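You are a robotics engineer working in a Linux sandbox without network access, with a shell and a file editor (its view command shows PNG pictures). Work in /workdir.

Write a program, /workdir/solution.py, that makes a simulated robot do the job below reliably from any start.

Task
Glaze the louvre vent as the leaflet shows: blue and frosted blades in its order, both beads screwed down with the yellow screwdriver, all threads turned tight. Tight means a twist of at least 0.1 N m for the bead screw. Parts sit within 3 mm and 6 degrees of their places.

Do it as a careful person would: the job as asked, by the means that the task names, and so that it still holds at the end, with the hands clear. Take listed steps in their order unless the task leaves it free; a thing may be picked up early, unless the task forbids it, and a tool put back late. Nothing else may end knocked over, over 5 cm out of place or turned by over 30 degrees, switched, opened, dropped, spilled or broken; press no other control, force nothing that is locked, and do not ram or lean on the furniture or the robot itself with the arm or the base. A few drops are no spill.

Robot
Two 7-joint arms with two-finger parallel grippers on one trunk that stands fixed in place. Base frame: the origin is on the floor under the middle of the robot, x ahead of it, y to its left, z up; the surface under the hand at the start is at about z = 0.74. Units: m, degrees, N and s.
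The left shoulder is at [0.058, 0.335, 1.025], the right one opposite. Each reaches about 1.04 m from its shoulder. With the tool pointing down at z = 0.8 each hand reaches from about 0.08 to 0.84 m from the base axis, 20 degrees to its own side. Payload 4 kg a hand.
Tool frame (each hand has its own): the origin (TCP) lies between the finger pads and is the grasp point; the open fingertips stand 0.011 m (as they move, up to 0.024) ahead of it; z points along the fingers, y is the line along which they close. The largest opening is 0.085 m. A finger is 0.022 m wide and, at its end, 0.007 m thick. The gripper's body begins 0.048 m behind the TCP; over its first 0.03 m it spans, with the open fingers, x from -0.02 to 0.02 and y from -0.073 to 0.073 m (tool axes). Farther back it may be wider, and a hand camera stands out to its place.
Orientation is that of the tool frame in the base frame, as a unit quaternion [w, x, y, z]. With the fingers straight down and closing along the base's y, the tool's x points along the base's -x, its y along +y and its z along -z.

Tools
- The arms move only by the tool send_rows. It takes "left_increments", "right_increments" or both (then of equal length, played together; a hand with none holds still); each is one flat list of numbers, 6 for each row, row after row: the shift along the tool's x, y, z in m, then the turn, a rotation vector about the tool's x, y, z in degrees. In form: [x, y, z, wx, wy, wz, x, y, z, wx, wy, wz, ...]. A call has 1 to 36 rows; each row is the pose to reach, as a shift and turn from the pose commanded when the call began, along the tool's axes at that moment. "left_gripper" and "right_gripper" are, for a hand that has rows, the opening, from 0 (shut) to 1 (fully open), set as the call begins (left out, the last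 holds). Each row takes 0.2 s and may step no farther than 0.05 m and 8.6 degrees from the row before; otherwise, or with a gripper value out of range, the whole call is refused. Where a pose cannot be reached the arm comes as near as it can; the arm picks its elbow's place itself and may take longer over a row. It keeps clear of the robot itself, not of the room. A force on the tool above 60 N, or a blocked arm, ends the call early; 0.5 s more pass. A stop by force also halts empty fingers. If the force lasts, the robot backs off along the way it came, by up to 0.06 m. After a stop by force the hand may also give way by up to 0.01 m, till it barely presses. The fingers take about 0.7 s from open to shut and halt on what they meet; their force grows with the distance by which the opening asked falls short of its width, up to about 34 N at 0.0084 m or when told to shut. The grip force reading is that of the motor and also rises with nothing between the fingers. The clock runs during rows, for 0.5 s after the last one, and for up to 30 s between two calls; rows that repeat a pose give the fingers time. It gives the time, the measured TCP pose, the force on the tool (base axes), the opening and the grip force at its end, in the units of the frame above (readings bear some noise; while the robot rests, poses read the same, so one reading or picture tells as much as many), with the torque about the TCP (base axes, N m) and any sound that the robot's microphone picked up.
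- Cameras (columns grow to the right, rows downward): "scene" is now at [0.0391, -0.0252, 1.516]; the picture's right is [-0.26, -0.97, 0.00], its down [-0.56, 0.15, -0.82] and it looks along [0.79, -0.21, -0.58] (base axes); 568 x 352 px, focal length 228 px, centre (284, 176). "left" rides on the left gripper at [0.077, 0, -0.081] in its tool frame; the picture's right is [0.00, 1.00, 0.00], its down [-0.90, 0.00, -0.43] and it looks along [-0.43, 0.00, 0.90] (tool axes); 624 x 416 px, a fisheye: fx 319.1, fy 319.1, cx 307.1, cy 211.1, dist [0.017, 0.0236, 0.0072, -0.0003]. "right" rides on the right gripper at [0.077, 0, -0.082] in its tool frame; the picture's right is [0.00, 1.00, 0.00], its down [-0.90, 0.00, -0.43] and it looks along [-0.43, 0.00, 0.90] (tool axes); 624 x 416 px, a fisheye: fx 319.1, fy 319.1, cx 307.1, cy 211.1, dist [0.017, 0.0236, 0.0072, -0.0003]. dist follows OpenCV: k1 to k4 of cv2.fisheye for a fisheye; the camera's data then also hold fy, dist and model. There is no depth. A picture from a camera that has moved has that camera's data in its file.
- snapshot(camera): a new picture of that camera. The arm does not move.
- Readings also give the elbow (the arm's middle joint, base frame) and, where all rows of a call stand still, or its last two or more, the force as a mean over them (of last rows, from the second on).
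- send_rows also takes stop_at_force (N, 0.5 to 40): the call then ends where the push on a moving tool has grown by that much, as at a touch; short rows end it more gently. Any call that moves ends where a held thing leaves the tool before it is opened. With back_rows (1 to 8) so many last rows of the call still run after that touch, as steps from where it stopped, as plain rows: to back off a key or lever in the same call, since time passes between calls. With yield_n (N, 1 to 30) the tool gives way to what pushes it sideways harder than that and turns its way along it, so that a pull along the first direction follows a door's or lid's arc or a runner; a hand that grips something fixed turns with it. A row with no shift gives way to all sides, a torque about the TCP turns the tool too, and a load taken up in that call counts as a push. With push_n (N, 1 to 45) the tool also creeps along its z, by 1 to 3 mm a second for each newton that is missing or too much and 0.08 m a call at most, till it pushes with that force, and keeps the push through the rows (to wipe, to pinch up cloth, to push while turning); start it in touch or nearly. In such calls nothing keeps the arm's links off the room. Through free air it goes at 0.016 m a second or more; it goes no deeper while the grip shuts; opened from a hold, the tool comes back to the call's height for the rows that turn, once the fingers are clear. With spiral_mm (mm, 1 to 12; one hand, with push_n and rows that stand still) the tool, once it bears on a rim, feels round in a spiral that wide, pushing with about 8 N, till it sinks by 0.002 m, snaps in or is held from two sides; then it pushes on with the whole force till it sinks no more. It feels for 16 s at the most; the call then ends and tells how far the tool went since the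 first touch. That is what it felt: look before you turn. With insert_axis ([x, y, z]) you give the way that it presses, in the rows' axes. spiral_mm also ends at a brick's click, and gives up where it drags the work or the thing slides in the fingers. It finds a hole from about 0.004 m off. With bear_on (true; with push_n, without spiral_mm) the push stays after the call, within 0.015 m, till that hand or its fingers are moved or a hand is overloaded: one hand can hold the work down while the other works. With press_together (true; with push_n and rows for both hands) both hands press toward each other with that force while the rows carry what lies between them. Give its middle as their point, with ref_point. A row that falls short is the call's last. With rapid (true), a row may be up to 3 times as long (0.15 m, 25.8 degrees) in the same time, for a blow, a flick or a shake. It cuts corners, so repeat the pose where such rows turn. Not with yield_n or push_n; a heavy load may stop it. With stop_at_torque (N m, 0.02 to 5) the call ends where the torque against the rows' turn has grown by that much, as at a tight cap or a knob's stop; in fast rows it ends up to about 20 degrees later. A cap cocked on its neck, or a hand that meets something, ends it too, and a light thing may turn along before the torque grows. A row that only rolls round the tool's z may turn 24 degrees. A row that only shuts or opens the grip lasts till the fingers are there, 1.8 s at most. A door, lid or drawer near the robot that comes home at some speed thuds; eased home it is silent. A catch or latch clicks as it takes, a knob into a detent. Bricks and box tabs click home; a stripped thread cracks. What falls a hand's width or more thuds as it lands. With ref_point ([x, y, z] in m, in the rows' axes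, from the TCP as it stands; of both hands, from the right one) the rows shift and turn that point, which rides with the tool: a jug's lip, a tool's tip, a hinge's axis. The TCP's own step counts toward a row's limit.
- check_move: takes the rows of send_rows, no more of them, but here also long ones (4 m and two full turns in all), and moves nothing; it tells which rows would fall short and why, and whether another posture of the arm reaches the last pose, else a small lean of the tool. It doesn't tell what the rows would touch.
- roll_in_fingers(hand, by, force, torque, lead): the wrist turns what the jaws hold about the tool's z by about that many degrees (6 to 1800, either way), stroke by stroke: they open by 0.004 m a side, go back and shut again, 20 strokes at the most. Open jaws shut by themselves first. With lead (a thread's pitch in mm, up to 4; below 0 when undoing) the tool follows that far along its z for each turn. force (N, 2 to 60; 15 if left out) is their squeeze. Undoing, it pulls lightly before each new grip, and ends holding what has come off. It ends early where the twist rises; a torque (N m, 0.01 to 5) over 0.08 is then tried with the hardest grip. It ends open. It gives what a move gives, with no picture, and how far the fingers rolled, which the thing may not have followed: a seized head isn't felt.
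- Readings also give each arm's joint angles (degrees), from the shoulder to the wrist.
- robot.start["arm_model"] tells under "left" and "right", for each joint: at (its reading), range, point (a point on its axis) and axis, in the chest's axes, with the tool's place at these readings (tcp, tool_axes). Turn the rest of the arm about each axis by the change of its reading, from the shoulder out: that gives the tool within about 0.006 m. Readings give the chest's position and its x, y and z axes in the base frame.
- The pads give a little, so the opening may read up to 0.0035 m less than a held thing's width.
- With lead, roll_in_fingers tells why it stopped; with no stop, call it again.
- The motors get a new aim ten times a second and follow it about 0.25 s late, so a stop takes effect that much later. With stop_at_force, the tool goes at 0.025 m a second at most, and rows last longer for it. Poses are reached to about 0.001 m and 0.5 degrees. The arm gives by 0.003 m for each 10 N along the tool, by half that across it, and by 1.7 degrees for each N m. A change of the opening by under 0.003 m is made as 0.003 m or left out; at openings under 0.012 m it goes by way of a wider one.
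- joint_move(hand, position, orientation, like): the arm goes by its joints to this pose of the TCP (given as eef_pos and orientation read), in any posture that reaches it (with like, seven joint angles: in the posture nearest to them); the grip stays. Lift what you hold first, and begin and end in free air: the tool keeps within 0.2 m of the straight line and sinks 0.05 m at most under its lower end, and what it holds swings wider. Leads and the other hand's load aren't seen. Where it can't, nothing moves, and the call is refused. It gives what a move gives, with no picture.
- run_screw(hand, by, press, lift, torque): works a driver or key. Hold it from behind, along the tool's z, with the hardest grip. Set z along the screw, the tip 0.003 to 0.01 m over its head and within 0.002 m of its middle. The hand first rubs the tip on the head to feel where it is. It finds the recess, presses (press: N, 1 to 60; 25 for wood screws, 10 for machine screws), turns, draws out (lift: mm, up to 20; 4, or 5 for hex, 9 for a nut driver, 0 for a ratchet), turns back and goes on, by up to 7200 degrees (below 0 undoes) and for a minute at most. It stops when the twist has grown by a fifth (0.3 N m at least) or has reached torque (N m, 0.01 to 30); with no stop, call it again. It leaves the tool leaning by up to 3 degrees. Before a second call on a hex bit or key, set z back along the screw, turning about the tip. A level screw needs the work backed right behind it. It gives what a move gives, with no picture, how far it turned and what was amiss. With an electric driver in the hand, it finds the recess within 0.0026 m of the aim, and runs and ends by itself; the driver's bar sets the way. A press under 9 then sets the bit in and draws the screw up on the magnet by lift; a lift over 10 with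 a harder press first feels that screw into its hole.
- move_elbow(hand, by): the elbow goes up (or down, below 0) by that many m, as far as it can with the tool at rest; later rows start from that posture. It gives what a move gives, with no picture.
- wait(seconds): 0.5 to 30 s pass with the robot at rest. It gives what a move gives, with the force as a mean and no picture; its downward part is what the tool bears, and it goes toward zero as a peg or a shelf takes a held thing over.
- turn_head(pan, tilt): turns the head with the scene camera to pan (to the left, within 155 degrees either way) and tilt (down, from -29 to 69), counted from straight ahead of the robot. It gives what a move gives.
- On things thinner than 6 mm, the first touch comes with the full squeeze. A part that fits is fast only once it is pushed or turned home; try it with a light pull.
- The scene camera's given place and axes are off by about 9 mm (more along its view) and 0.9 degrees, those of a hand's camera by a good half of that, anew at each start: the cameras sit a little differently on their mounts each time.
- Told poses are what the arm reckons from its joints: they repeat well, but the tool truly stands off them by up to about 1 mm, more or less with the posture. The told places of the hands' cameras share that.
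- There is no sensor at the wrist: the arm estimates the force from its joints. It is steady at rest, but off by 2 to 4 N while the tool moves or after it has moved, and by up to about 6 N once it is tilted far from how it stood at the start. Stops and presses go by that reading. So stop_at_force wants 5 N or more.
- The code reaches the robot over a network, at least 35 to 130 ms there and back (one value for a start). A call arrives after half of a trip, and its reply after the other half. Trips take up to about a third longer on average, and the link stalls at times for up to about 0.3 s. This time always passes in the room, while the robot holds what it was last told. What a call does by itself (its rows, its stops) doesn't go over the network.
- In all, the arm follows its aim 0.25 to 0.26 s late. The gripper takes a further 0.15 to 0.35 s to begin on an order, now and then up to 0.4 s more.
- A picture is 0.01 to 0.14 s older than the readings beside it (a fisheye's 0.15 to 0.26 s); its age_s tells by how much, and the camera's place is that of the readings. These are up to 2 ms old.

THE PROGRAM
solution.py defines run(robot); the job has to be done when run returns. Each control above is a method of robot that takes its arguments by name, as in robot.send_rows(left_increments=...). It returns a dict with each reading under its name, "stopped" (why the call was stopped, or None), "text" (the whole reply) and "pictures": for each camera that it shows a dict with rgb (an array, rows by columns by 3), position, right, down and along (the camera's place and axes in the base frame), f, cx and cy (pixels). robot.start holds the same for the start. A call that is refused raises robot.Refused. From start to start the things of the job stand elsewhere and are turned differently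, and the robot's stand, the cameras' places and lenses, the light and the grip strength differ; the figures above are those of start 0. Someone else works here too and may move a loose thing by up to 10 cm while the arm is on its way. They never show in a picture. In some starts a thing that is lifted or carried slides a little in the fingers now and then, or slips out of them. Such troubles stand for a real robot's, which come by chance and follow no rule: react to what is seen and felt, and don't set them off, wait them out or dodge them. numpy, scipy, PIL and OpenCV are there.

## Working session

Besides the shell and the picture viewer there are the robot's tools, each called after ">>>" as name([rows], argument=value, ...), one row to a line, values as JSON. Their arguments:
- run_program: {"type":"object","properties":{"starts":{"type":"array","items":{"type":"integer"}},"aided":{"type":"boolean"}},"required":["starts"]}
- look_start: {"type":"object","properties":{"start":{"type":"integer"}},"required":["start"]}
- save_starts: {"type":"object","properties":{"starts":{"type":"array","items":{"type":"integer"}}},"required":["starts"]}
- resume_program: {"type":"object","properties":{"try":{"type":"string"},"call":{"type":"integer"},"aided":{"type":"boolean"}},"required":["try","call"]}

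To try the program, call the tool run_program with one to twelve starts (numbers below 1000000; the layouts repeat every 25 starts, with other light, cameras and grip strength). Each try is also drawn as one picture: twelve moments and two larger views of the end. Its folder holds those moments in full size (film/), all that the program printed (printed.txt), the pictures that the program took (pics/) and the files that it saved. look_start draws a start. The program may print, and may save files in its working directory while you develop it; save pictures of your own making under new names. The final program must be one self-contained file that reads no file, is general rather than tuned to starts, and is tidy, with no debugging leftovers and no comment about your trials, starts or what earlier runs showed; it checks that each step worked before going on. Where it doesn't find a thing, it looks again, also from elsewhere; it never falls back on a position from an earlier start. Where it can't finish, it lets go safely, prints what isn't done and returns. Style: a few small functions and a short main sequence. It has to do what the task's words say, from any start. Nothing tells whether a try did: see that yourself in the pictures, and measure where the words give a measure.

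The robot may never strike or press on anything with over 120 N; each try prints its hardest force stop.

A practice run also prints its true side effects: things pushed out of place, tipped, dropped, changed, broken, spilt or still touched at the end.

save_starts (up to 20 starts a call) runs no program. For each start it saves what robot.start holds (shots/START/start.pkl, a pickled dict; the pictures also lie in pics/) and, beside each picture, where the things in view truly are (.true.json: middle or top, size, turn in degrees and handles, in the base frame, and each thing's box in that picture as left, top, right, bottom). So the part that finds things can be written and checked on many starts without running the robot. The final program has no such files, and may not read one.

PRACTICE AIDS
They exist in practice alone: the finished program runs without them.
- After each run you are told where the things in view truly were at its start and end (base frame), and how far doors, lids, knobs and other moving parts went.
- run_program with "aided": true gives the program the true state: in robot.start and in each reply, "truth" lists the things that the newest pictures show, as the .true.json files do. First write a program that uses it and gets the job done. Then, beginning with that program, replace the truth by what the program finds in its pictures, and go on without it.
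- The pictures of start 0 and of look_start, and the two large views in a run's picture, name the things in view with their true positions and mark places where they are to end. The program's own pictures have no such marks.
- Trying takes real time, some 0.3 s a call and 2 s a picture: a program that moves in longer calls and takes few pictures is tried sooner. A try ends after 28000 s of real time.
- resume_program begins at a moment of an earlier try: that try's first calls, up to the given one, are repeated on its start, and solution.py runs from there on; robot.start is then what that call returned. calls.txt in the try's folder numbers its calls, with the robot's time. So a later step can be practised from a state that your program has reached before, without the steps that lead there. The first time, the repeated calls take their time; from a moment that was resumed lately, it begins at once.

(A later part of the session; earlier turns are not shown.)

View /tmp/s1_scene.png

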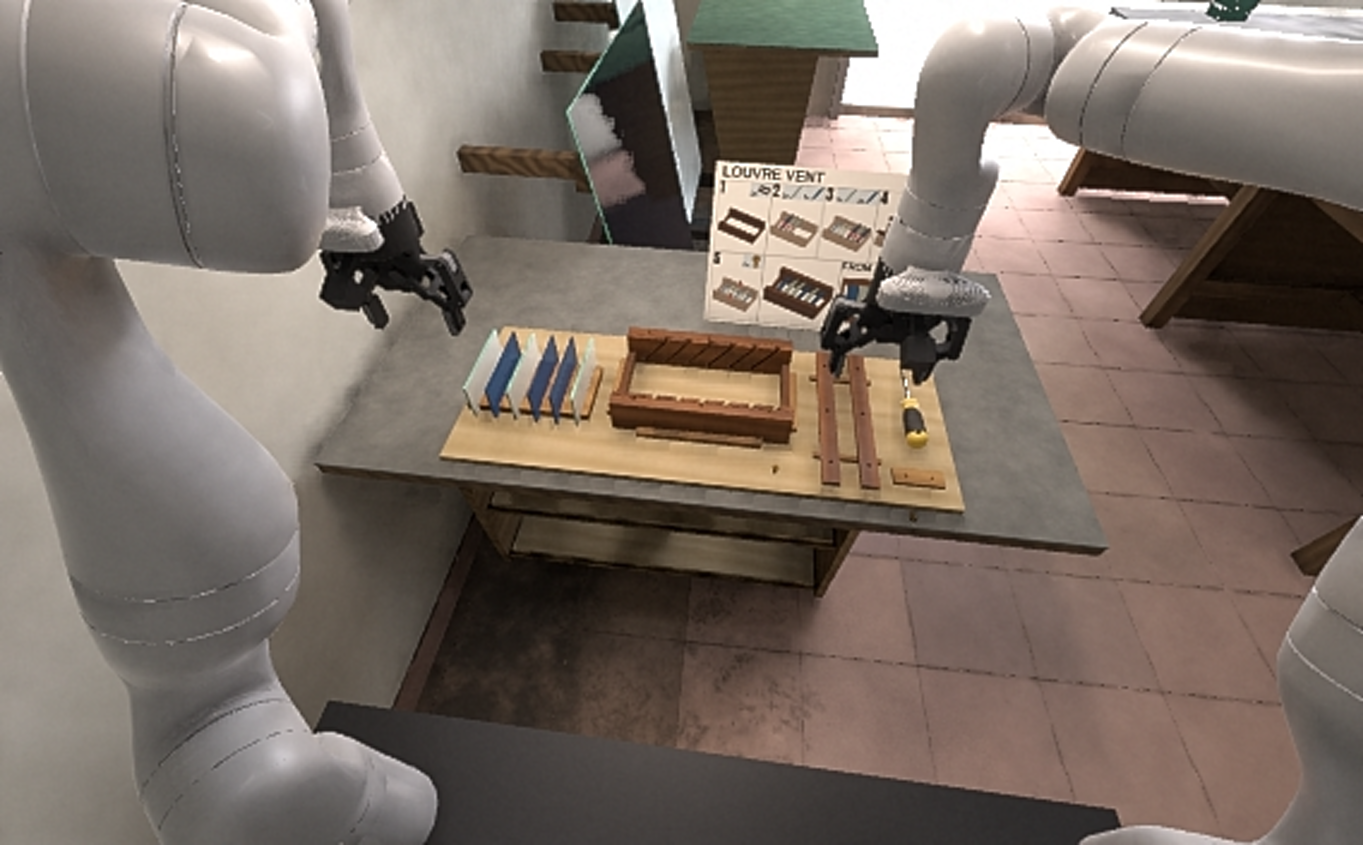

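View /tmp/s1_right.png

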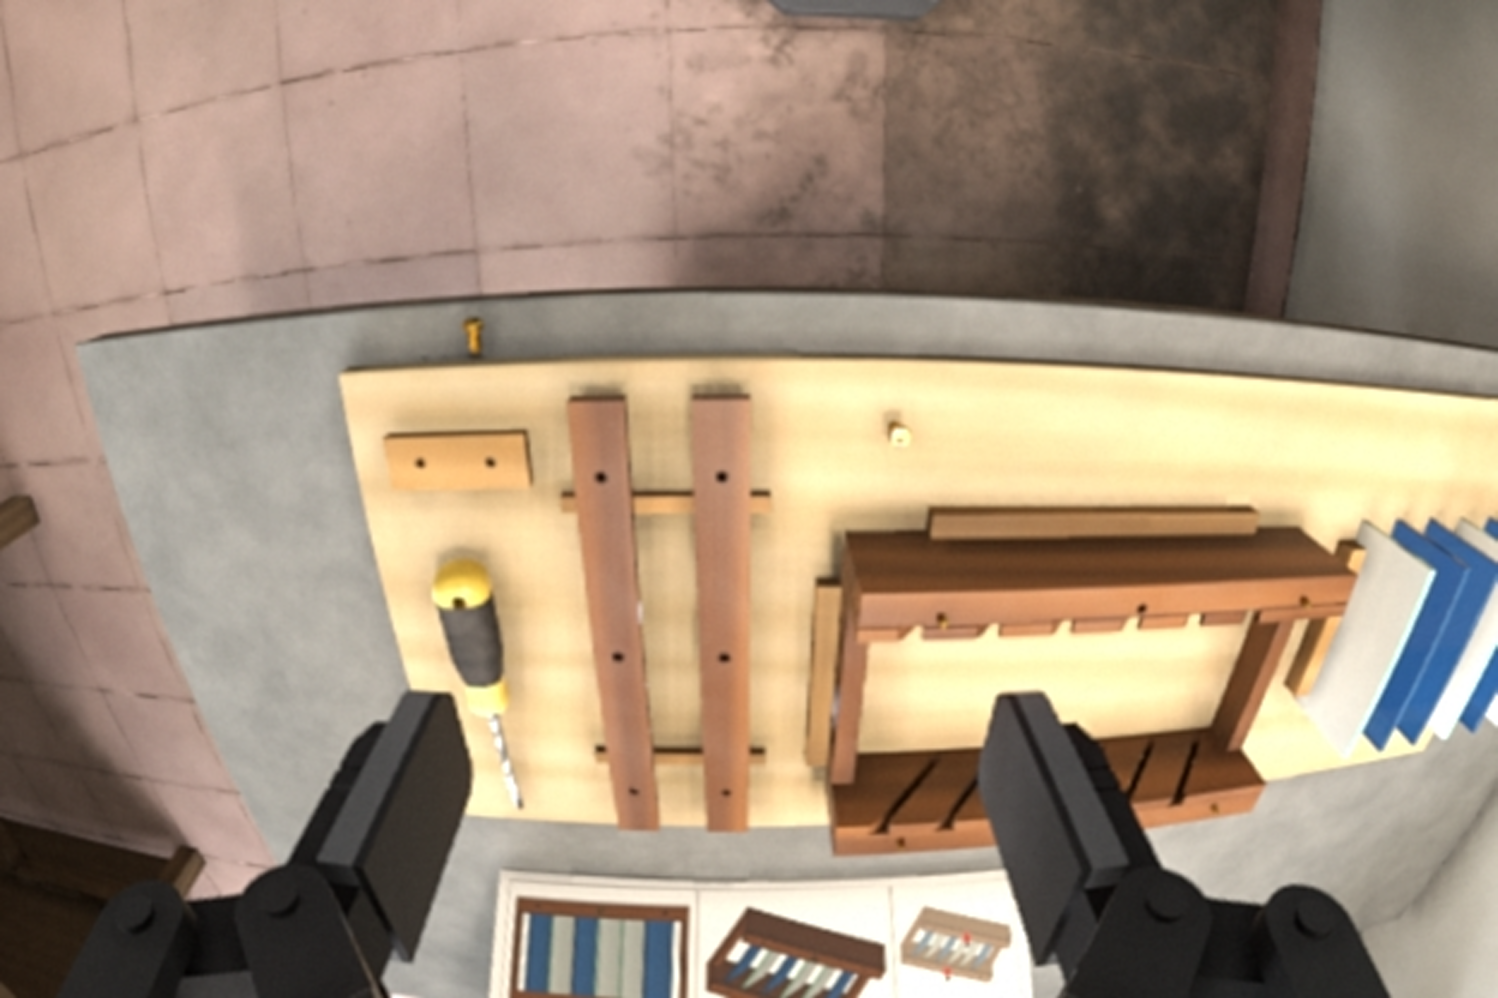

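```bash
cd /workdir; mkdir -p dev; cat > dev/base.py <<'E'
import numpy as np, cv2, pickle
from scipy.spatial.transform import Rotation as Rot, Slerp

def rot(axis, deg):
    return Rot.from_rotvec(np.radians(deg) * np.asarray(axis, float) / np.linalg.norm(axis)).as_matrix()
X, Y, Z = np.eye(3)
DOWN = np.diag([-1.0, 1.0, -1.0])
def qmat(q):
    return Rot.from_quat([q[1], q[2], q[3], q[0]]).as_matrix()
def mquat(R):
    x, y, z, w = Rot.from_matrix(R).as_quat()
    return [w, x, y, z]

class Arm:
    def __init__(s, robot, side):
        s.robot, s.side = robot, side
        s.take(robot.start); s.sync()
    def take(s, r):
        s.r = r
        s.p = np.array(r[s.side + '_eef_pos']); s.R = qmat(r[s.side + '_orientation'])
        s.gap = r[s.side + '_finger_gap']; s.f = np.array(r[s.side + '_contact_force'])
        s.q = r[s.side + '_joint angles']
        return r
    def sync(s):
        s.cp, s.cR = s.p.copy(), s.R.copy()
    def rows(s, poses):
        out = []
        for p, R in poses:
            out += list(s.cR.T @ (p - s.cp)) + list(np.degrees(Rot.from_matrix(s.cR.T @ R).as_rotvec()))
        return [float(v) for v in out]
    def path(s, ways, step=0.04, turn=8.0):
        p0, R0, out = s.cp, s.cR, []
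        for p, R in ways:
            p = np.asarray(p, float)
            v = Rot.from_matrix(R0.T @ R).as_rotvec()
            n = max(1, int(np.ceil(max(np.linalg.norm(p - p0) / step, np.degrees(np.linalg.norm(v)) / turn))))
            out += [(p0 + (p - p0) * k / n, R0 @ Rot.from_rotvec(v * k / n).as_matrix()) for k in range(1, n + 1)]
            p0, R0 = p, R
        return out
    def send(s, poses, grip=None, **kw):
        for i in range(0, len(poses), 36):
            part = poses[i:i + 36]
            a = {s.side + '_increments': s.rows(part)}
            if grip is not None: a[s.side + '_gripper'] = float(np.clip(grip / 0.085, 0, 1))
            r = s.take(s.robot.send_rows(**a, **kw))
            s.cp, s.cR = part[-1]
            if r['stopped']:
                print('STOP', s.side, r['stopped']); s.sync(); break
        return r
    def go(s, p=None, R=None, grip=None, step=0.04, turn=8.0, hold=0, **kw):
        p = s.cp if p is None else np.asarray(p, float); R = s.cR if R is None else R
        poses = s.path([(p, R)], step, turn)
        return s.send(poses + [poses[-1]] * hold, grip, **kw)
    def err(s):
        return np.round((s.p - s.cp) * 1000, 1), np.round(np.degrees(Rot.from_matrix(s.R @ s.cR.T).as_rotvec()), 2)
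E
cat > dev/e1.py <<'E'
def run(robot):
    L, R = Arm(robot, 'left'), Arm(robot, 'right')
    pics = {}
    def snap(a, n):
        r = robot.snapshot(camera=a.side); pics[n] = r['pictures'][a.side]; print(n, a.p, a.err(), a.q)
        return r
    r = L.go([0.45, 0.40, 1.05], DOWN)
    print(r['text']); print(r.keys(), r['pictures'].keys())
    R.go([0.70, -0.12, 1.0], rot(Y, -20) @ DOWN, hold=1); r = snap(R, 'leaf1'); print(r['text'])
    R.go([0.82, -0.12, 0.95], rot(Y, -25) @ DOWN, hold=1); snap(R, 'leaf2')
    R.go([0.70, -0.05, 0.95], DOWN, hold=1); snap(R, 'frame1')
    R.go([0.65, -0.05, 0.87], DOWN, hold=1); snap(R, 'frame2')
    R.go([0.80, -0.05, 0.87], DOWN, hold=1); snap(R, 'frame3')
    R.go([0.66, -0.33, 0.87], DOWN, hold=1); snap(R, 'beads')
    R.go([0.59, -0.15, 0.87], DOWN, hold=1)
    R.go([0.575, -0.15, 0.80], DOWN, hold=1); snap(R, 'screw')
    R.go([0.59, -0.15, 0.87], DOWN, hold=1)
    R.go([0.74, -0.41, 0.86], DOWN, hold=1); snap(R, 'driver')
    R.go([0.58, -0.41, 0.82], DOWN, hold=1); snap(R, 'block')
    R.go([0.45, -0.40, 1.05], DOWN)
    L.go([0.68, 0.25, 0.9], DOWN, hold=1); snap(L, 'rack')
    L.go([0.45, 0.40, 1.05], DOWN)
    r = robot.turn_head(pan=-5, tilt=40); print(r['text'], r['pictures'].keys())
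    pickle.dump(pics, open('pics.pkl', 'wb'))
E
cat dev/base.py dev/e1.py > solution.py
```

```text
(no output)
```

>>> run_program(starts=[0])

```text
start 0: the program ran to its end; ended at 33 s after 26 calls; force stops 0; side effects: none; picture: runs/004_start0/film.png
truly, at the start (base frame, m): blue blade middle [0.695, 0.196, 0.79], turned -90.0 degrees; frosted blade middle [0.695, 0.16, 0.79], turned -90.0 degrees; frosted blade middle [0.695, 0.268, 0.79], turned -90.0 degrees; blue blade middle [0.695, 0.232, 0.79], turned -90.0 degrees; frosted blade middle [0.695, 0.34, 0.79], turned -90.0 degrees; blue blade middle [0.695, 0.304, 0.79], turned -90.0 degrees; glazing bead middle [0.695, -0.265, 0.768], turned 0.0 degrees; glazing bead middle [0.695, -0.325, 0.768], turned 0.0 degrees; bead screw middle [0.579, -0.15, 0.764], turned -162.0 degrees; bead screw middle [0.524, -0.329, 0.749], turned -6.0 degrees; louvre frame middle [0.72, -0.05, 0.79], turned -90.0 degrees; louvre job board middle [0.695, -0.05, 0.755], turned -90.0 degrees; cross screwdriver middle [0.74, -0.41, 0.77], turned 0.0 degrees
truly, at the end (base frame, m): blue blade middle [0.695, 0.196, 0.79], turned -90.0 degrees; frosted blade middle [0.695, 0.16, 0.79], turned -90.0 degrees; frosted blade middle [0.695, 0.268, 0.79], turned -90.0 degrees; blue blade middle [0.695, 0.232, 0.79], turned -90.0 degrees; frosted blade middle [0.695, 0.34, 0.79], turned -90.0 degrees; blue blade middle [0.695, 0.304, 0.79], turned -90.0 degrees; glazing bead middle [0.695, -0.265, 0.768], turned 0.0 degrees; glazing bead middle [0.695, -0.325, 0.768], turned 0.0 degrees; bead screw middle [0.579, -0.15, 0.764], turned -162.0 degrees; bead screw middle [0.524, -0.329, 0.749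], turned -6.0 degrees
es', 'right_elbow', "left joints allow a turn about the tool's z of", 'the left upper arm leant on something, up to 65 N', 'chest position', 'chest axes', 'head pan, tilt', 'hardest press of base, trunk or arm so far', 'stops so far', 'stopped in row 5 (left hand)', 'pictures']) dict_keys([])
leaf1 [ 0.699  -0.1174  1.0012] (array([-1. ,  2.6,  1.2]), array([ 0.09, -0.15,  0.13])) [0.9, 46.9, -48.8, 60.9, 47.6, 70.3, 134.9]
taken
leaf2 [ 0.8194 -0.1166  0.9518] (array([-0.6,  3.4,  1.8]), array([-0.05, -0.07,  0.22])) [7.4, 61.4, -44.1, 37.6, 51.8, 68.7, 145.0]
frame1 [ 0.6979 -0.0482  0.9517] (array([-2.1,  1.8,  1.7]), array([ 0.11, -0.34,  0.11])) [22.6, 70.5, -44.5, 4.7, 43.5, 105.7, 154.1]
frame2 [ 0.6488 -0.0485  0.8717] (array([-1.2,  1.5,  1.7]), array([-0.  ,  0.  ,  0.11])) [10.0, 63.7, -50.1, 47.6, 43.9, 82.8, 135.3]
frame3 [ 0.723  -0.0484  0.8719] (array([-77. ,   1.6,   1.9]), array([ 0.23, -0.46,  0.11])) [22.7, 77.9, -46.0, 1.8, 45.8, 100.4, 156.2]
beads [ 0.5835 -0.3283  0.8688] (array([-76.5,   1.7,  -1.2]), array([ 0.11, -0.34,  0.23])) [-28.4, 50.5, -54.0, 84.3, 42.8, 66.9, 147.6]
screw [ 0.4981 -0.1486  0.7999] (array([-76.9,   1.4,  -0.1]), array([-0.  , -0.34,  0.23])) [-6.7, 50.8, -48.8, 98.6, 47.1, 53.0, 118.2]
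driver [ 0.6645 -0.408   0.8594] (array([-75.5,   2. ,  -0.6]), array([ 0.23, -0.23,  0.23])) [-28.3, 59.6, -51.9, 63.0, 44.4, 75.5, 162.2]
block [ 0.5035 -0.4088  0.8193] (array([-76.5,   1.2,  -0.7]), array([ 0.11, -0.23,  0.23])) [-42.9, 48.6, -53.6, 102.6, 47.9, 54.3, 148.6]
rack [0.6806 0.2497 0.9001] (array([ 0.6, -0.3,  0.1]), array([0.  , 0.  , 0.11])) [-12.5, 61.0, -58.2, 54.3, 48.3, 84.7, 148.5]
time: 33.0
left_eef_pos: [0.4497, 0.3999, 1.0499]
left_orientation: [0.0, -0.001, 1.0, 0.0]
left_contact_force: [0.8, 0.2, 0.7]
left_torque: [0.1, 0.21, -0.04]
left_finger_gap: 0.0853
left_finger_force: 0.1
left_joint angles: [-59.8, 33.1, -81.8, 90.0, 32.8, 85.5, 156.5]
left_elbow: [0.1639, 0.5302, 1.3811]
right_eef_pos: [0.3729, -0.3993, 1.0479]
right_orientation: [0.002, -0.002, 1.0, 0.001]
right_contact_force: [-0.6, 0.2, 0.8]
right_torque: [-0.02, -0.05, 0.01]
right_finger_gap: 0.0853
right_finger_force: 0.0
right_joint angles: [-78.9, 28.6, -96.3, 102.3, 28.8, 81.9, 157.6]
right_elbow: [0.0861, -0.525, 1.397]
chest position: [-0.0002, -0.0, 1.0246]
chest axes: [[1.0, 0.0, 0.0], [0.0, 1.0, 0.0], [0.0, 0.0, 1.0]]
head pan, tilt: [-4.9, 40.0]
hardest press of base, trunk or arm so far: 56 N
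stops so far: 1 dict_keys([])
```

```bash
cd /workdir; ls runs/004_start0 runs/004_start0/pics; head -30 runs/004_start0/printed.txt; cat runs/004_start0/calls.txt | head -8; python3 - <<'E'
import pickle,cv2
P=pickle.load(open('runs/004_start0/pics.pkl','rb'))
for k,v in P.items(): cv2.imwrite(f'/tmp/{k}.png',cv2.resize(v['rgb'][:,:,::-1],None,fx=2,fy=2,interpolation=cv2.INTER_CUBIC))
im=P['leaf2']['rgb'][::-1,::-1,::-1]
cv2.imwrite('/tmp/leaf2.png',cv2.resize(im,None,fx=2.4,fy=2.4,interpolation=cv2.INTER_CUBIC))
E
```

```text
runs/004_start0:
calls.txt
film
film.png
pics
pics.pkl
printed.txt
solution.py

runs/004_start0/pics:
000_left.json
000_left.png
000_right.json
000_right.png
000_scene.json
000_scene.png
003_right.json
003_right.png
006_right.json
006_right.png
008_right.json
008_right.png
010_right.json
010_right.png
013_right.json
013_right.png
015_right.json
015_right.png
019_right.json
019_right.png
022_right.json
022_right.png
025_right.json
025_right.png
028_left.json
028_left.png
STOP left stopped in row 5 (left hand): the arm was blocked (upper arm on something outside); the commanded pose is now the measured one
time: 2.6
left_eef_pos: [0.4535, 0.3871, 1.0517]
left_orientation: [0.006, 0.01, 1.0, 0.004]
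left_contact_force: [1.0, 0.7, 0.3]
left_torque: [-0.07, 0.38, 0.06]
left_finger_gap: 0.0853
left_finger_force: 0.0
left_joint angles: [-58.0, 33.0, -82.2, 90.1, 33.4, 85.2, 155.5]
left_elbow: [0.1691, 0.5248, 1.3812]
right_eef_pos: [0.5043, -0.1993, 1.0398]
right_orientation: [0.0, 0.001, 1.0, -0.001]
right_contact_force: [-2.1, -1.7, -0.6]
right_torque: [0.29, -0.26, -0.07]
right_finger_gap: 0.0853
right_finger_force: 0.1
right_joint angles: [-18.2, 33.3, -60.5, 79.1, 28.8, 83.9, 138.8]
right_elbow: [0.272, -0.409, 1.38]
left joints allow a turn about the tool's z of: [50.0, -360.0]
the left upper arm leant on something, up to 65 N
chest position: [-0.0002, -0.0, 1.0246]
chest axes: [[1.0, 0.0, 0.0], [0.0, 1.0, 0.0], [0.0, 0.0, 1.0]]
head pan, tilt: [-14.8, 35.2]
hardest press of base, trunk or arm so far: 56 N
stops so far: 1
stopped in row 5 (left hand): the arm was blocked (upper arm on something outside); the commanded pose is now the measured one
dict_keys(['stopped', 'text', 'time', 'left_eef_pos', 'left_orientation', 'left_contact_force', 'left_torque', 'left_finger_gap', 'left_finger_force', 'left_joint angles', 'left_elbow', 'right_eef_pos', 'right_orientation', 'right_contact_force', 'right_torque', 'right_finger_gap', 'right_finger_force', 'right_joint angles', 'right_elbow', "left joints allow a turn about the tool's z of", 'the left upper arm leant on something, up to 65 N', 'chest position', 'chest axes', 'head pan, tilt', 'hardest press of base, trunk or arm so far', 'stops so far', 'stopped in row 5 (left hand)', 'pictures']) dict_keys([])
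leaf1 [ 0.699  -0.1174  1.0012] (array([-1. ,  2.6,  1.2]), array([ 0.09, -0.15,  0.13])) [0.9, 46.9, -48.8, 60.9, 47.6, 70.3, 134.9]
taken
leaf2 [ 0.8194 -0.1166  0.9518] (array([-0.6,  3.4,  1.8]), array([-0.05, -0.07,  0.22])) [7.4, 61.4, -44.1, 37.6, 51.8, 68.7, 145.0]
1 2.6 s send_rows
2 4.6 s send_rows
3 4.7 s snapshot
4 6.4 s send_rows
5 6.5 s snapshot
6 8.1 s send_rows
7 8.2 s snapshot
8 9.9 s send_rows
```

View /tmp/leaf2.png

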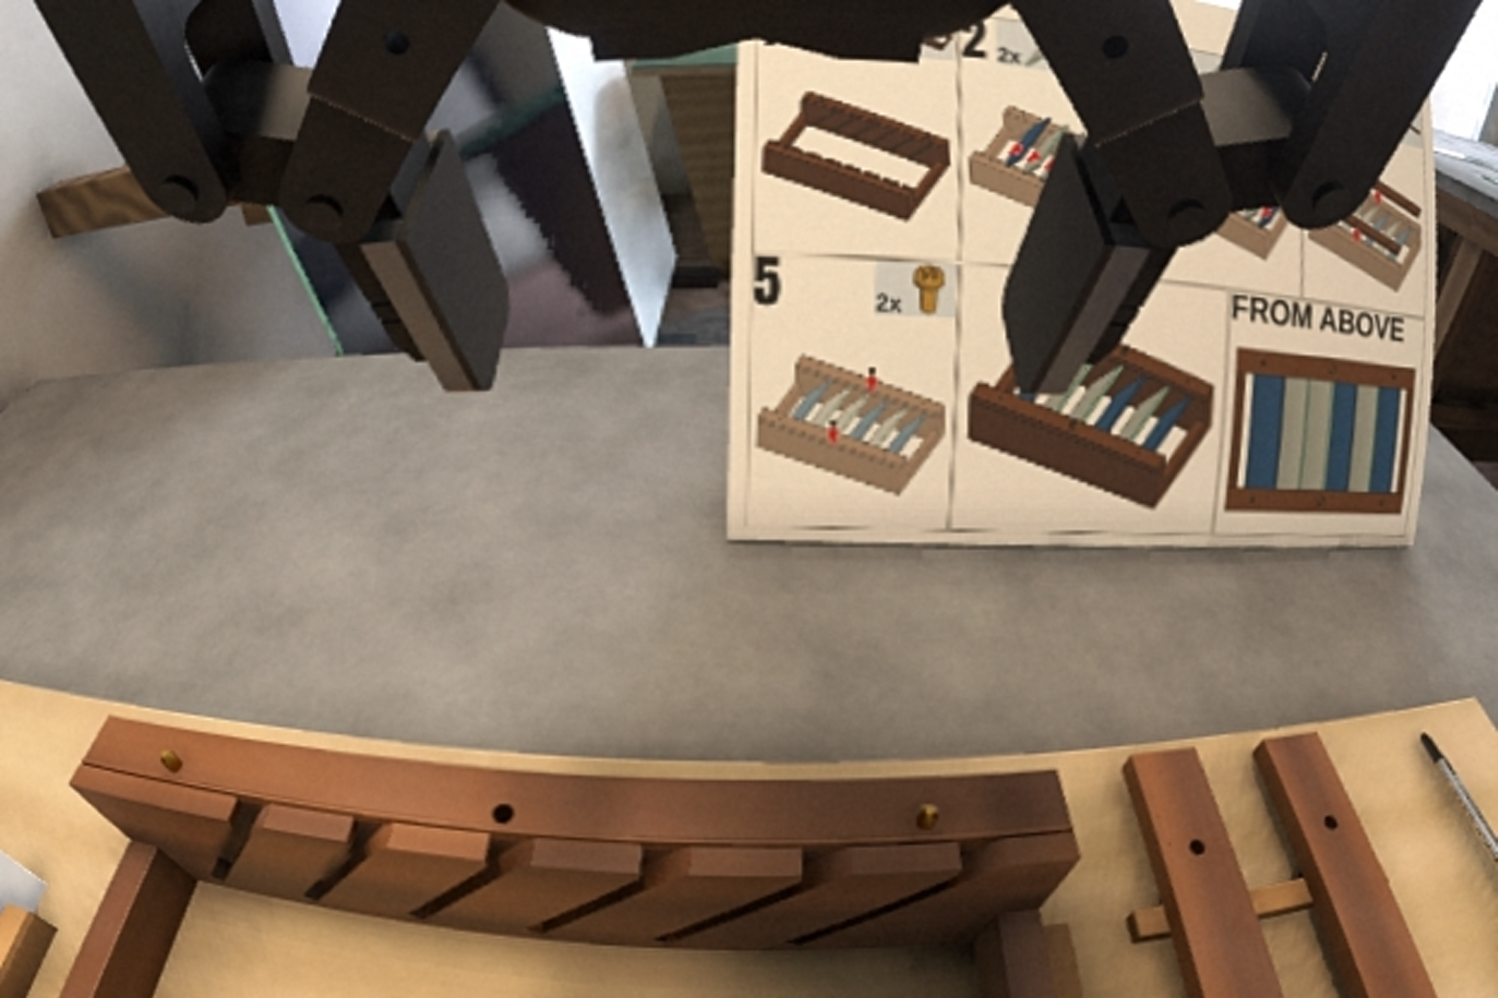

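View /tmp/frame1.png

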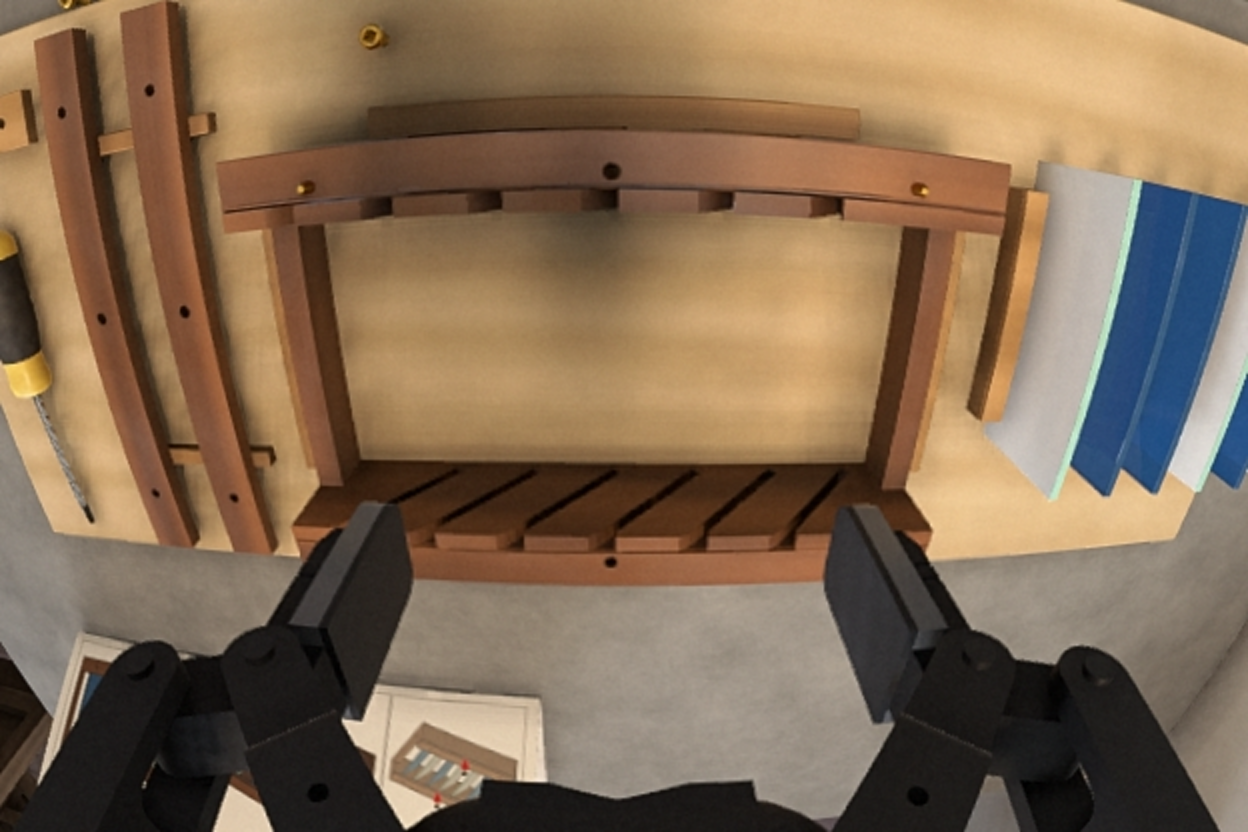

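```bash
cd /workdir; python3 - <<'E'
import pickle,cv2,numpy as np
P=pickle.load(open('runs/004_start0/pics.pkl','rb'))
ims=[P[k]['rgb'][:,:,::-1] for k in ['leaf1','frame2','beads','driver','block','rack']]
cv2.imwrite('/tmp/m.png',np.vstack([np.hstack(ims[0:2]),np.hstack(ims[2:4]),np.hstack(ims[4:6])]))
E
```

```text
(no output)
```

View /tmp/m.png

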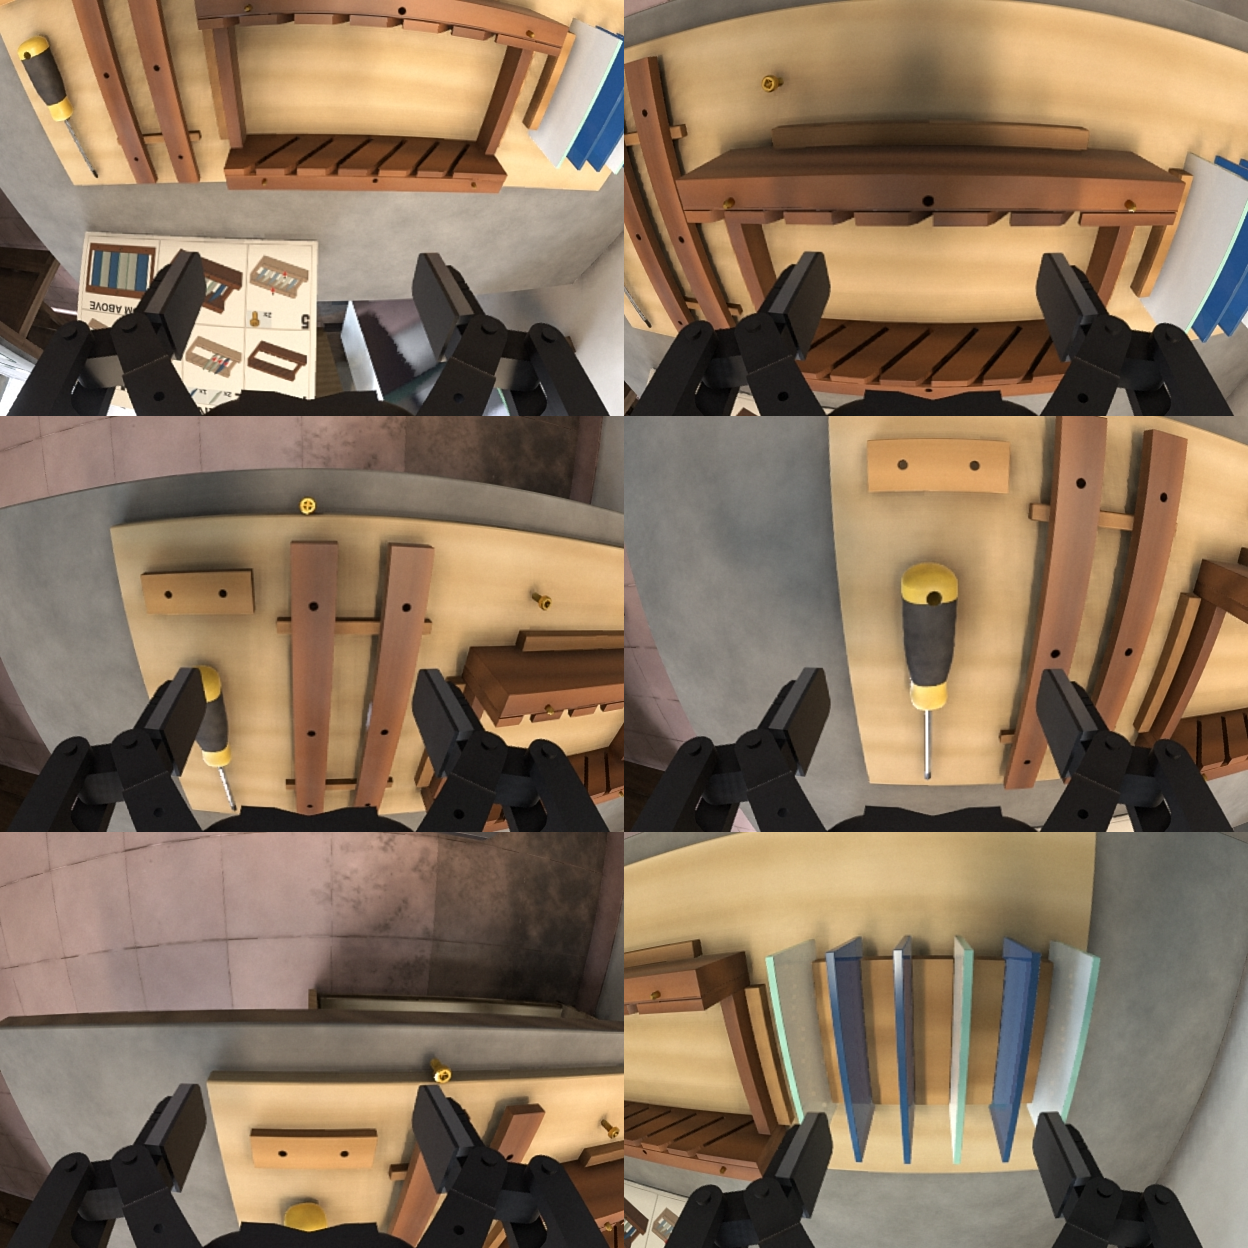

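View /workdir/runs/004_start0/film.png

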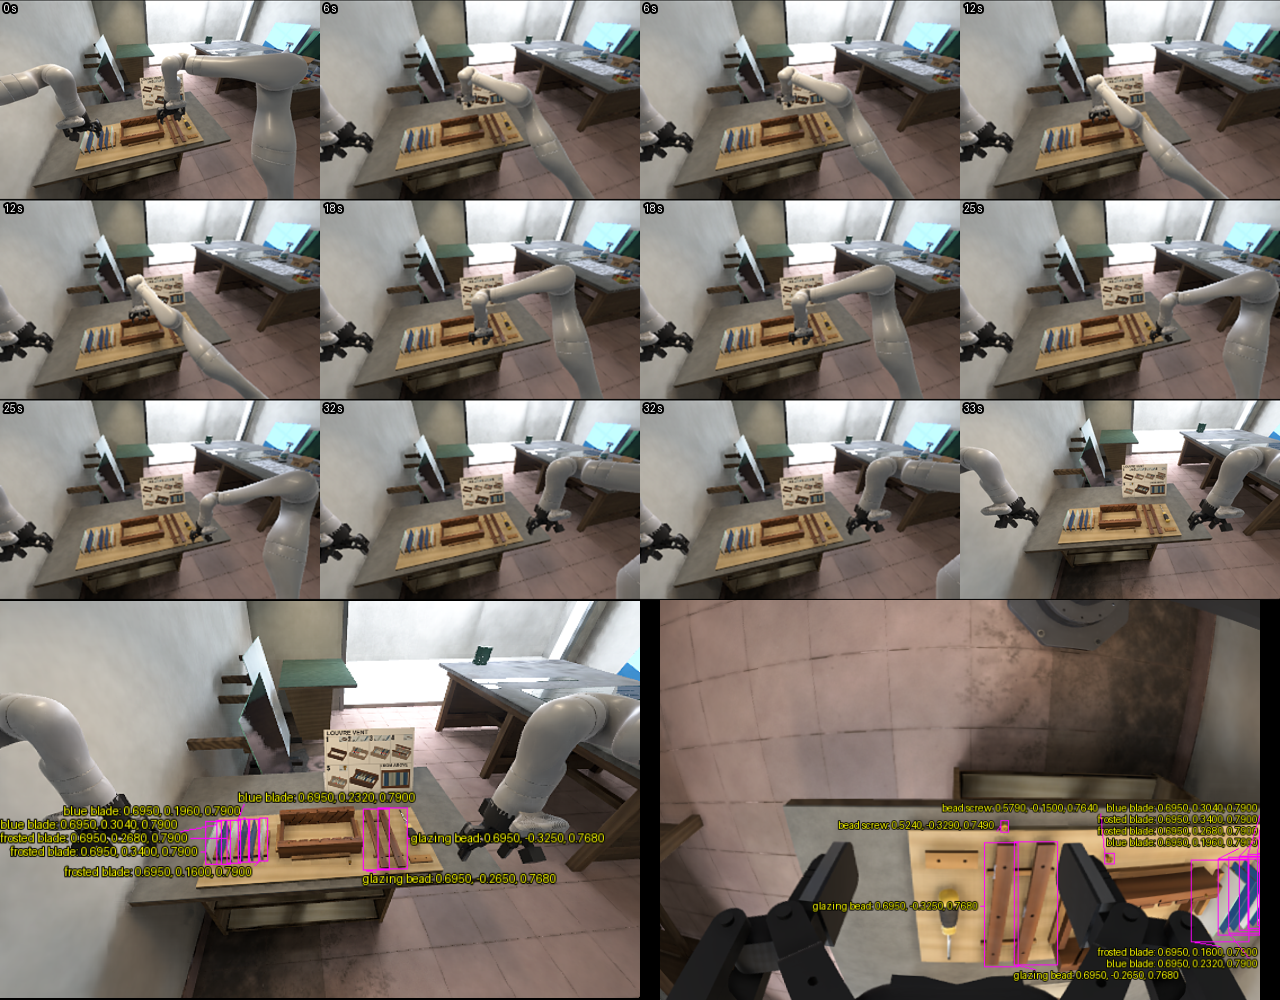

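```bash
cd /workdir; cat > dev/geo.py <<'E'
import numpy as np, cv2, pickle, json
def project(c, P):
    P = np.asarray(P, float)
    v = (P - c['position']) @ np.array([c['right'], c['down'], c['along']]).T
    if 'dist' not in c:
        return v[..., :2] / v[..., 2:] * c['f'] + [c['cx'], c['cy']]
    r = np.hypot(v[..., 0], v[..., 1]) + 1e-12
    t = np.arctan2(r, v[..., 2]); k = c['dist']; t2 = t * t
    d = t * (1 + t2 * (k[0] + t2 * (k[1] + t2 * (k[2] + t2 * k[3])))) / r
    return np.stack([c['cx'] + c['f'] * d * v[..., 0], c['cy'] + c['fy'] * d * v[..., 1]], -1)
def ray(c, uv):
    uv = np.asarray(uv, float)
    x = (uv[..., 0] - c['cx']) / c['f']; y = (uv[..., 1] - c['cy']) / c.get('fy', c['f'])
    if 'dist' in c:
        d = np.hypot(x, y) + 1e-12; t = d.copy(); k = c['dist']
        for _ in range(12):
            t2 = t * t; t = d / (1 + t2 * (k[0] + t2 * (k[1] + t2 * (k[2] + t2 * k[3]))))
        v = np.stack([x / d * np.sin(t), y / d * np.sin(t), np.cos(t)], -1)
    else:
        v = np.stack([x, y, np.ones_like(x)], -1); v /= np.linalg.norm(v, axis=-1, keepdims=True)
    return v @ np.array([c['right'], c['down'], c['along']])
def hit(c, uv, z, ax=2):
    d = ray(c, uv); p = np.asarray(c['position'])
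    return p + d * ((z - p[ax]) / d[..., ax])[..., None]
def plane(c, o, a, b, na, nb, res):
    """picture of the plane o + i*res*a + j*res*b"""
    i, j = np.meshgrid(np.arange(na), np.arange(nb))
    P = np.asarray(o) + i[..., None] * res * np.asarray(a) + j[..., None] * res * np.asarray(b)
    uv = project(c, P).astype(np.float32)
    return cv2.remap(c['rgb'], uv[..., 0], uv[..., 1], cv2.INTER_CUBIC)
def truth(s):
    T = {}
    for c in ['scene', 'left', 'right']:
        for t in json.load(open(f'/workdir/shots/{s}/pics/000_{c}.true.json'))['things']:
            T[(t['name'], tuple(t['centre']))] = t
    return list(T.values())
def board(s):
    b = sorted(t['centre'] for t in truth(s) if t['name'] == 'glazing bead')
    return b[0][0], round(b[0][1] + 0.275, 3)
def start(s): return pickle.load(open(f'/workdir/shots/{s}/start.pkl', 'rb'))
def save(n, im): cv2.imwrite(n, np.ascontiguousarray(im[:, :, ::-1]))
E
python3 - <<'E'
import sys; sys.path.insert(0,'dev')
from geo import *
ims=[]
for s in range(25):
    d=start(s); print(s,board(s),d['left_elbow'],d['left_joint angles'],d['right_elbow'],d['right_joint angles'], round(d['pictures']['right']['f']), round(d['pictures']['scene']['f']))
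for s in [0,1,4,11,3,18]:
    d=start(s); bx,by=board(s)
    im=plane(d['pictures']['scene'],[bx+0.65,by+0.8,0.74],[0,-1,0],[-1,0,0],400,250,0.004)
    cv2.putText(im,str(s),(5,20),0,0.7,(255,255,0),2); ims.append(im)
save('/tmp/m.png',np.vstack([np.hstack(ims[:3]),np.hstack(ims[3:])]))
E
```

```text
0 (0.695, -0.05) [0.2919, 0.4439, 1.3568] [-23.9, 38.7, -73.1, 80.9, 36.8, 86.9, 132.8] [0.2721, -0.41, 1.3789] [-18.3, 33.3, -60.5, 79.2, 28.9, 83.8, 138.9] 319 228
1 (0.695, 0.05) [0.222, 0.232, 1.4009] [33.8, 25.9, 63.3, 81.3, -23.1, 86.6, -151.5] [0.2702, -0.3479, 1.3892] [-2.9, 30.7, -40.2, 73.7, 19.2, 82.2, 144.2] 319 232
2 (0.695, 0.0) [0.1549, 0.3482, 1.434] [-7.0, 13.8, -38.0, 81.2, 8.4, 87.9, 149.5] [0.194, -0.3249, 1.424] [4.9, 19.0, -32.8, 77.6, 10.2, 86.3, 143.0] 319 271
3 (0.745, -0.1) [0.252, 0.386, 1.395] [-14.2, 29.0, -49.4, 79.3, 21.8, 81.5, 145.3] [0.273, -0.3511, 1.3869] [-3.7, 31.1, -40.7, 76.1, 20.0, 79.9, 143.6] 319 237
4 (0.695, -0.15) [0.1851, 0.3221, 1.4259] [6.3, 17.7, -29.1, 79.1, 8.6, 85.3, 145.2] [0.244, -0.4631, 1.3789] [-33.2, 33.4, -73.9, 84.7, 32.0, 85.6, 139.7] 319 262
5 (0.695, -0.05) [0.1869, 0.3599, 1.4251] [-10.2, 18.7, -47.3, 86.1, 13.8, 81.3, 142.3] [0.1809, -0.3581, 1.4269] [-9.8, 17.8, -45.3, 87.1, 12.7, 80.4, 143.6] 319 259
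6 (0.745, -0.1) [0.181, 0.3229, 1.4281] [6.3, 17.0, -28.0, 78.8, 7.9, 86.1, 146.2] [0.2741, -0.361, 1.386] [-6.2, 31.5, -43.5, 78.2, 21.5, 78.6, 142.8] 319 277
7 (0.695, -0.05) [0.1512, 0.3418, 1.4348] [-3.8, 13.0, -33.6, 80.0, 7.2, 89.1, 150.7] [0.1777, -0.343, 1.4279] [-2.9, 16.9, -38.9, 77.9, 10.5, 88.8, 145.1] 319 242
8 (0.695, 0.05) [0.1612, 0.1998, 1.412] [55.7, 22.1, 72.5, 91.7, -21.3, 81.9, -161.3] [0.209, -0.328, 1.418] [3.4, 21.3, -36.8, 80.8, 12.7, 82.0, 139.9] 319 242
9 (0.745, -0.05) [0.1769, 0.353, 1.4282] [-8.3, 16.7, -23.2, 84.4, 6.7, 80.2, 164.8] [0.1849, -0.328, 1.4269] [3.8, 17.8, -31.9, 79.8, 9.4, 85.0, 144.7] 319 217
10 (0.745, -0.05) [0.0919, 0.337, 1.4439] [-1.9, 4.6, -18.1, 90.7, 1.6, 85.2, 164.1] [0.175, -0.37, 1.428] [-15.4, 17.5, -52.9, 80.3, 13.9, 88.9, 143.4] 319 278
11 (0.745, 0.05) [0.159, 0.3959, 1.4289] [-30.3, 17.0, -46.9, 86.9, 12.6, 81.6, 162.8] [0.168, -0.2491, 1.423] [39.0, 18.8, -6.0, 88.7, 2.0, 72.6, 134.7] 319 237
12 (0.695, -0.1) [0.2289, 0.386, 1.4061] [-16.1, 25.7, -46.1, 81.0, 18.4, 81.0, 149.9] [0.2609, -0.3719, 1.392] [-9.9, 29.8, -45.8, 78.3, 21.1, 80.6, 144.5] 319 225
13 (0.695, 0.0) [0.096, 0.3469, 1.444] [-16.1, 5.9, -34.8, 88.1, 3.3, 87.0, 161.3] [0.2001, -0.3041, 1.421] [13.0, 20.2, -24.9, 75.3, 8.3, 86.4, 143.0] 319 211
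14 (0.745, -0.05) [0.1891, 0.359, 1.424] [-10.2, 18.6, -25.6, 91.0, 8.3, 72.3, 163.3] [0.2521, -0.3971, 1.3931] [-17.0, 29.5, -54.2, 77.9, 23.7, 84.3, 144.1] 319 264
15 (0.745, -0.1) [0.1591, 0.342, 1.434] [-3.0, 14.2, -34.3, 82.0, 8.0, 86.0, 149.0] [0.1862, -0.353, 1.4259] [-7.1, 18.4, -43.7, 85.6, 12.7, 81.1, 142.9] 319 272
16 (0.695, 0.0) [0.2362, 0.484, 1.3751] [-38.7, 34.5, -76.9, 90.6, 33.8, 82.0, 139.2] [0.258, -0.3862, 1.392] [-13.5, 30.0, -49.6, 79.9, 22.7, 80.3, 144.0] 319 243
17 (0.695, 0.05) [0.204, 0.5249, 1.3688] [-50.8, 36.0, -95.6, 83.4, 36.3, 98.6, 140.0] [0.2059, -0.2772, 1.4161] [22.2, 21.9, -16.3, 68.2, 6.1, 90.7, 142.7] 319 226
18 (0.745, 0.0) [0.26, 0.52, 1.3432] [134.1, -41.8, 85.5, 91.4, 41.7, 91.9, 131.5] [0.179, -0.357, 1.428] [-9.2, 17.4, -46.0, 80.5, 12.4, 87.3, 143.9] 319 222
19 (0.695, -0.05) [0.2139, 0.4391, 1.4011] [-32.4, 27.4, -67.7, 78.5, 25.2, 90.4, 147.3] [0.2151, -0.329, 1.4159] [3.0, 22.1, -38.6, 80.5, 13.7, 82.1, 138.6] 319 238
20 (0.695, -0.1) [0.1731, 0.3379, 1.43] [-0.8, 16.1, -34.7, 80.3, 9.1, 86.4, 146.7] [0.1871, -0.334, 1.4261] [1.3, 18.1, -35.7, 78.1, 10.4, 87.1, 143.8] 319 250
21 (0.745, -0.05) [0.1689, 0.3431, 1.4311] [-3.5, 15.6, -36.4, 83.0, 9.2, 84.4, 147.1] [0.205, -0.331, 1.4202] [2.2, 20.7, -36.4, 84.5, 12.3, 78.8, 140.8] 319 280
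22 (0.695, 0.05) [0.2428, 0.5158, 1.3549] [131.8, -39.1, 86.9, 91.6, 39.1, 90.6, 134.7] [0.2228, -0.2802, 1.4089] [19.1, 24.3, -21.7, 78.7, 9.0, 78.6, 139.1] 319 222
23 (0.695, 0.0) [0.2082, 0.484, 1.3881] [131.1, -31.3, 77.6, 90.6, 30.7, 95.8, 128.0] [0.2089, -0.28, 1.4149] [20.7, 22.2, -17.8, 74.2, 6.6, 84.6, 142.1] 319 241
24 (0.745, -0.05) [0.2359, 0.3841, 1.4032] [-14.8, 26.6, -46.5, 79.9, 19.1, 81.6, 148.6] [0.1662, -0.366, 1.43] [-14.8, 16.1, -49.5, 82.9, 12.1, 86.5, 145.7] 319 251
```

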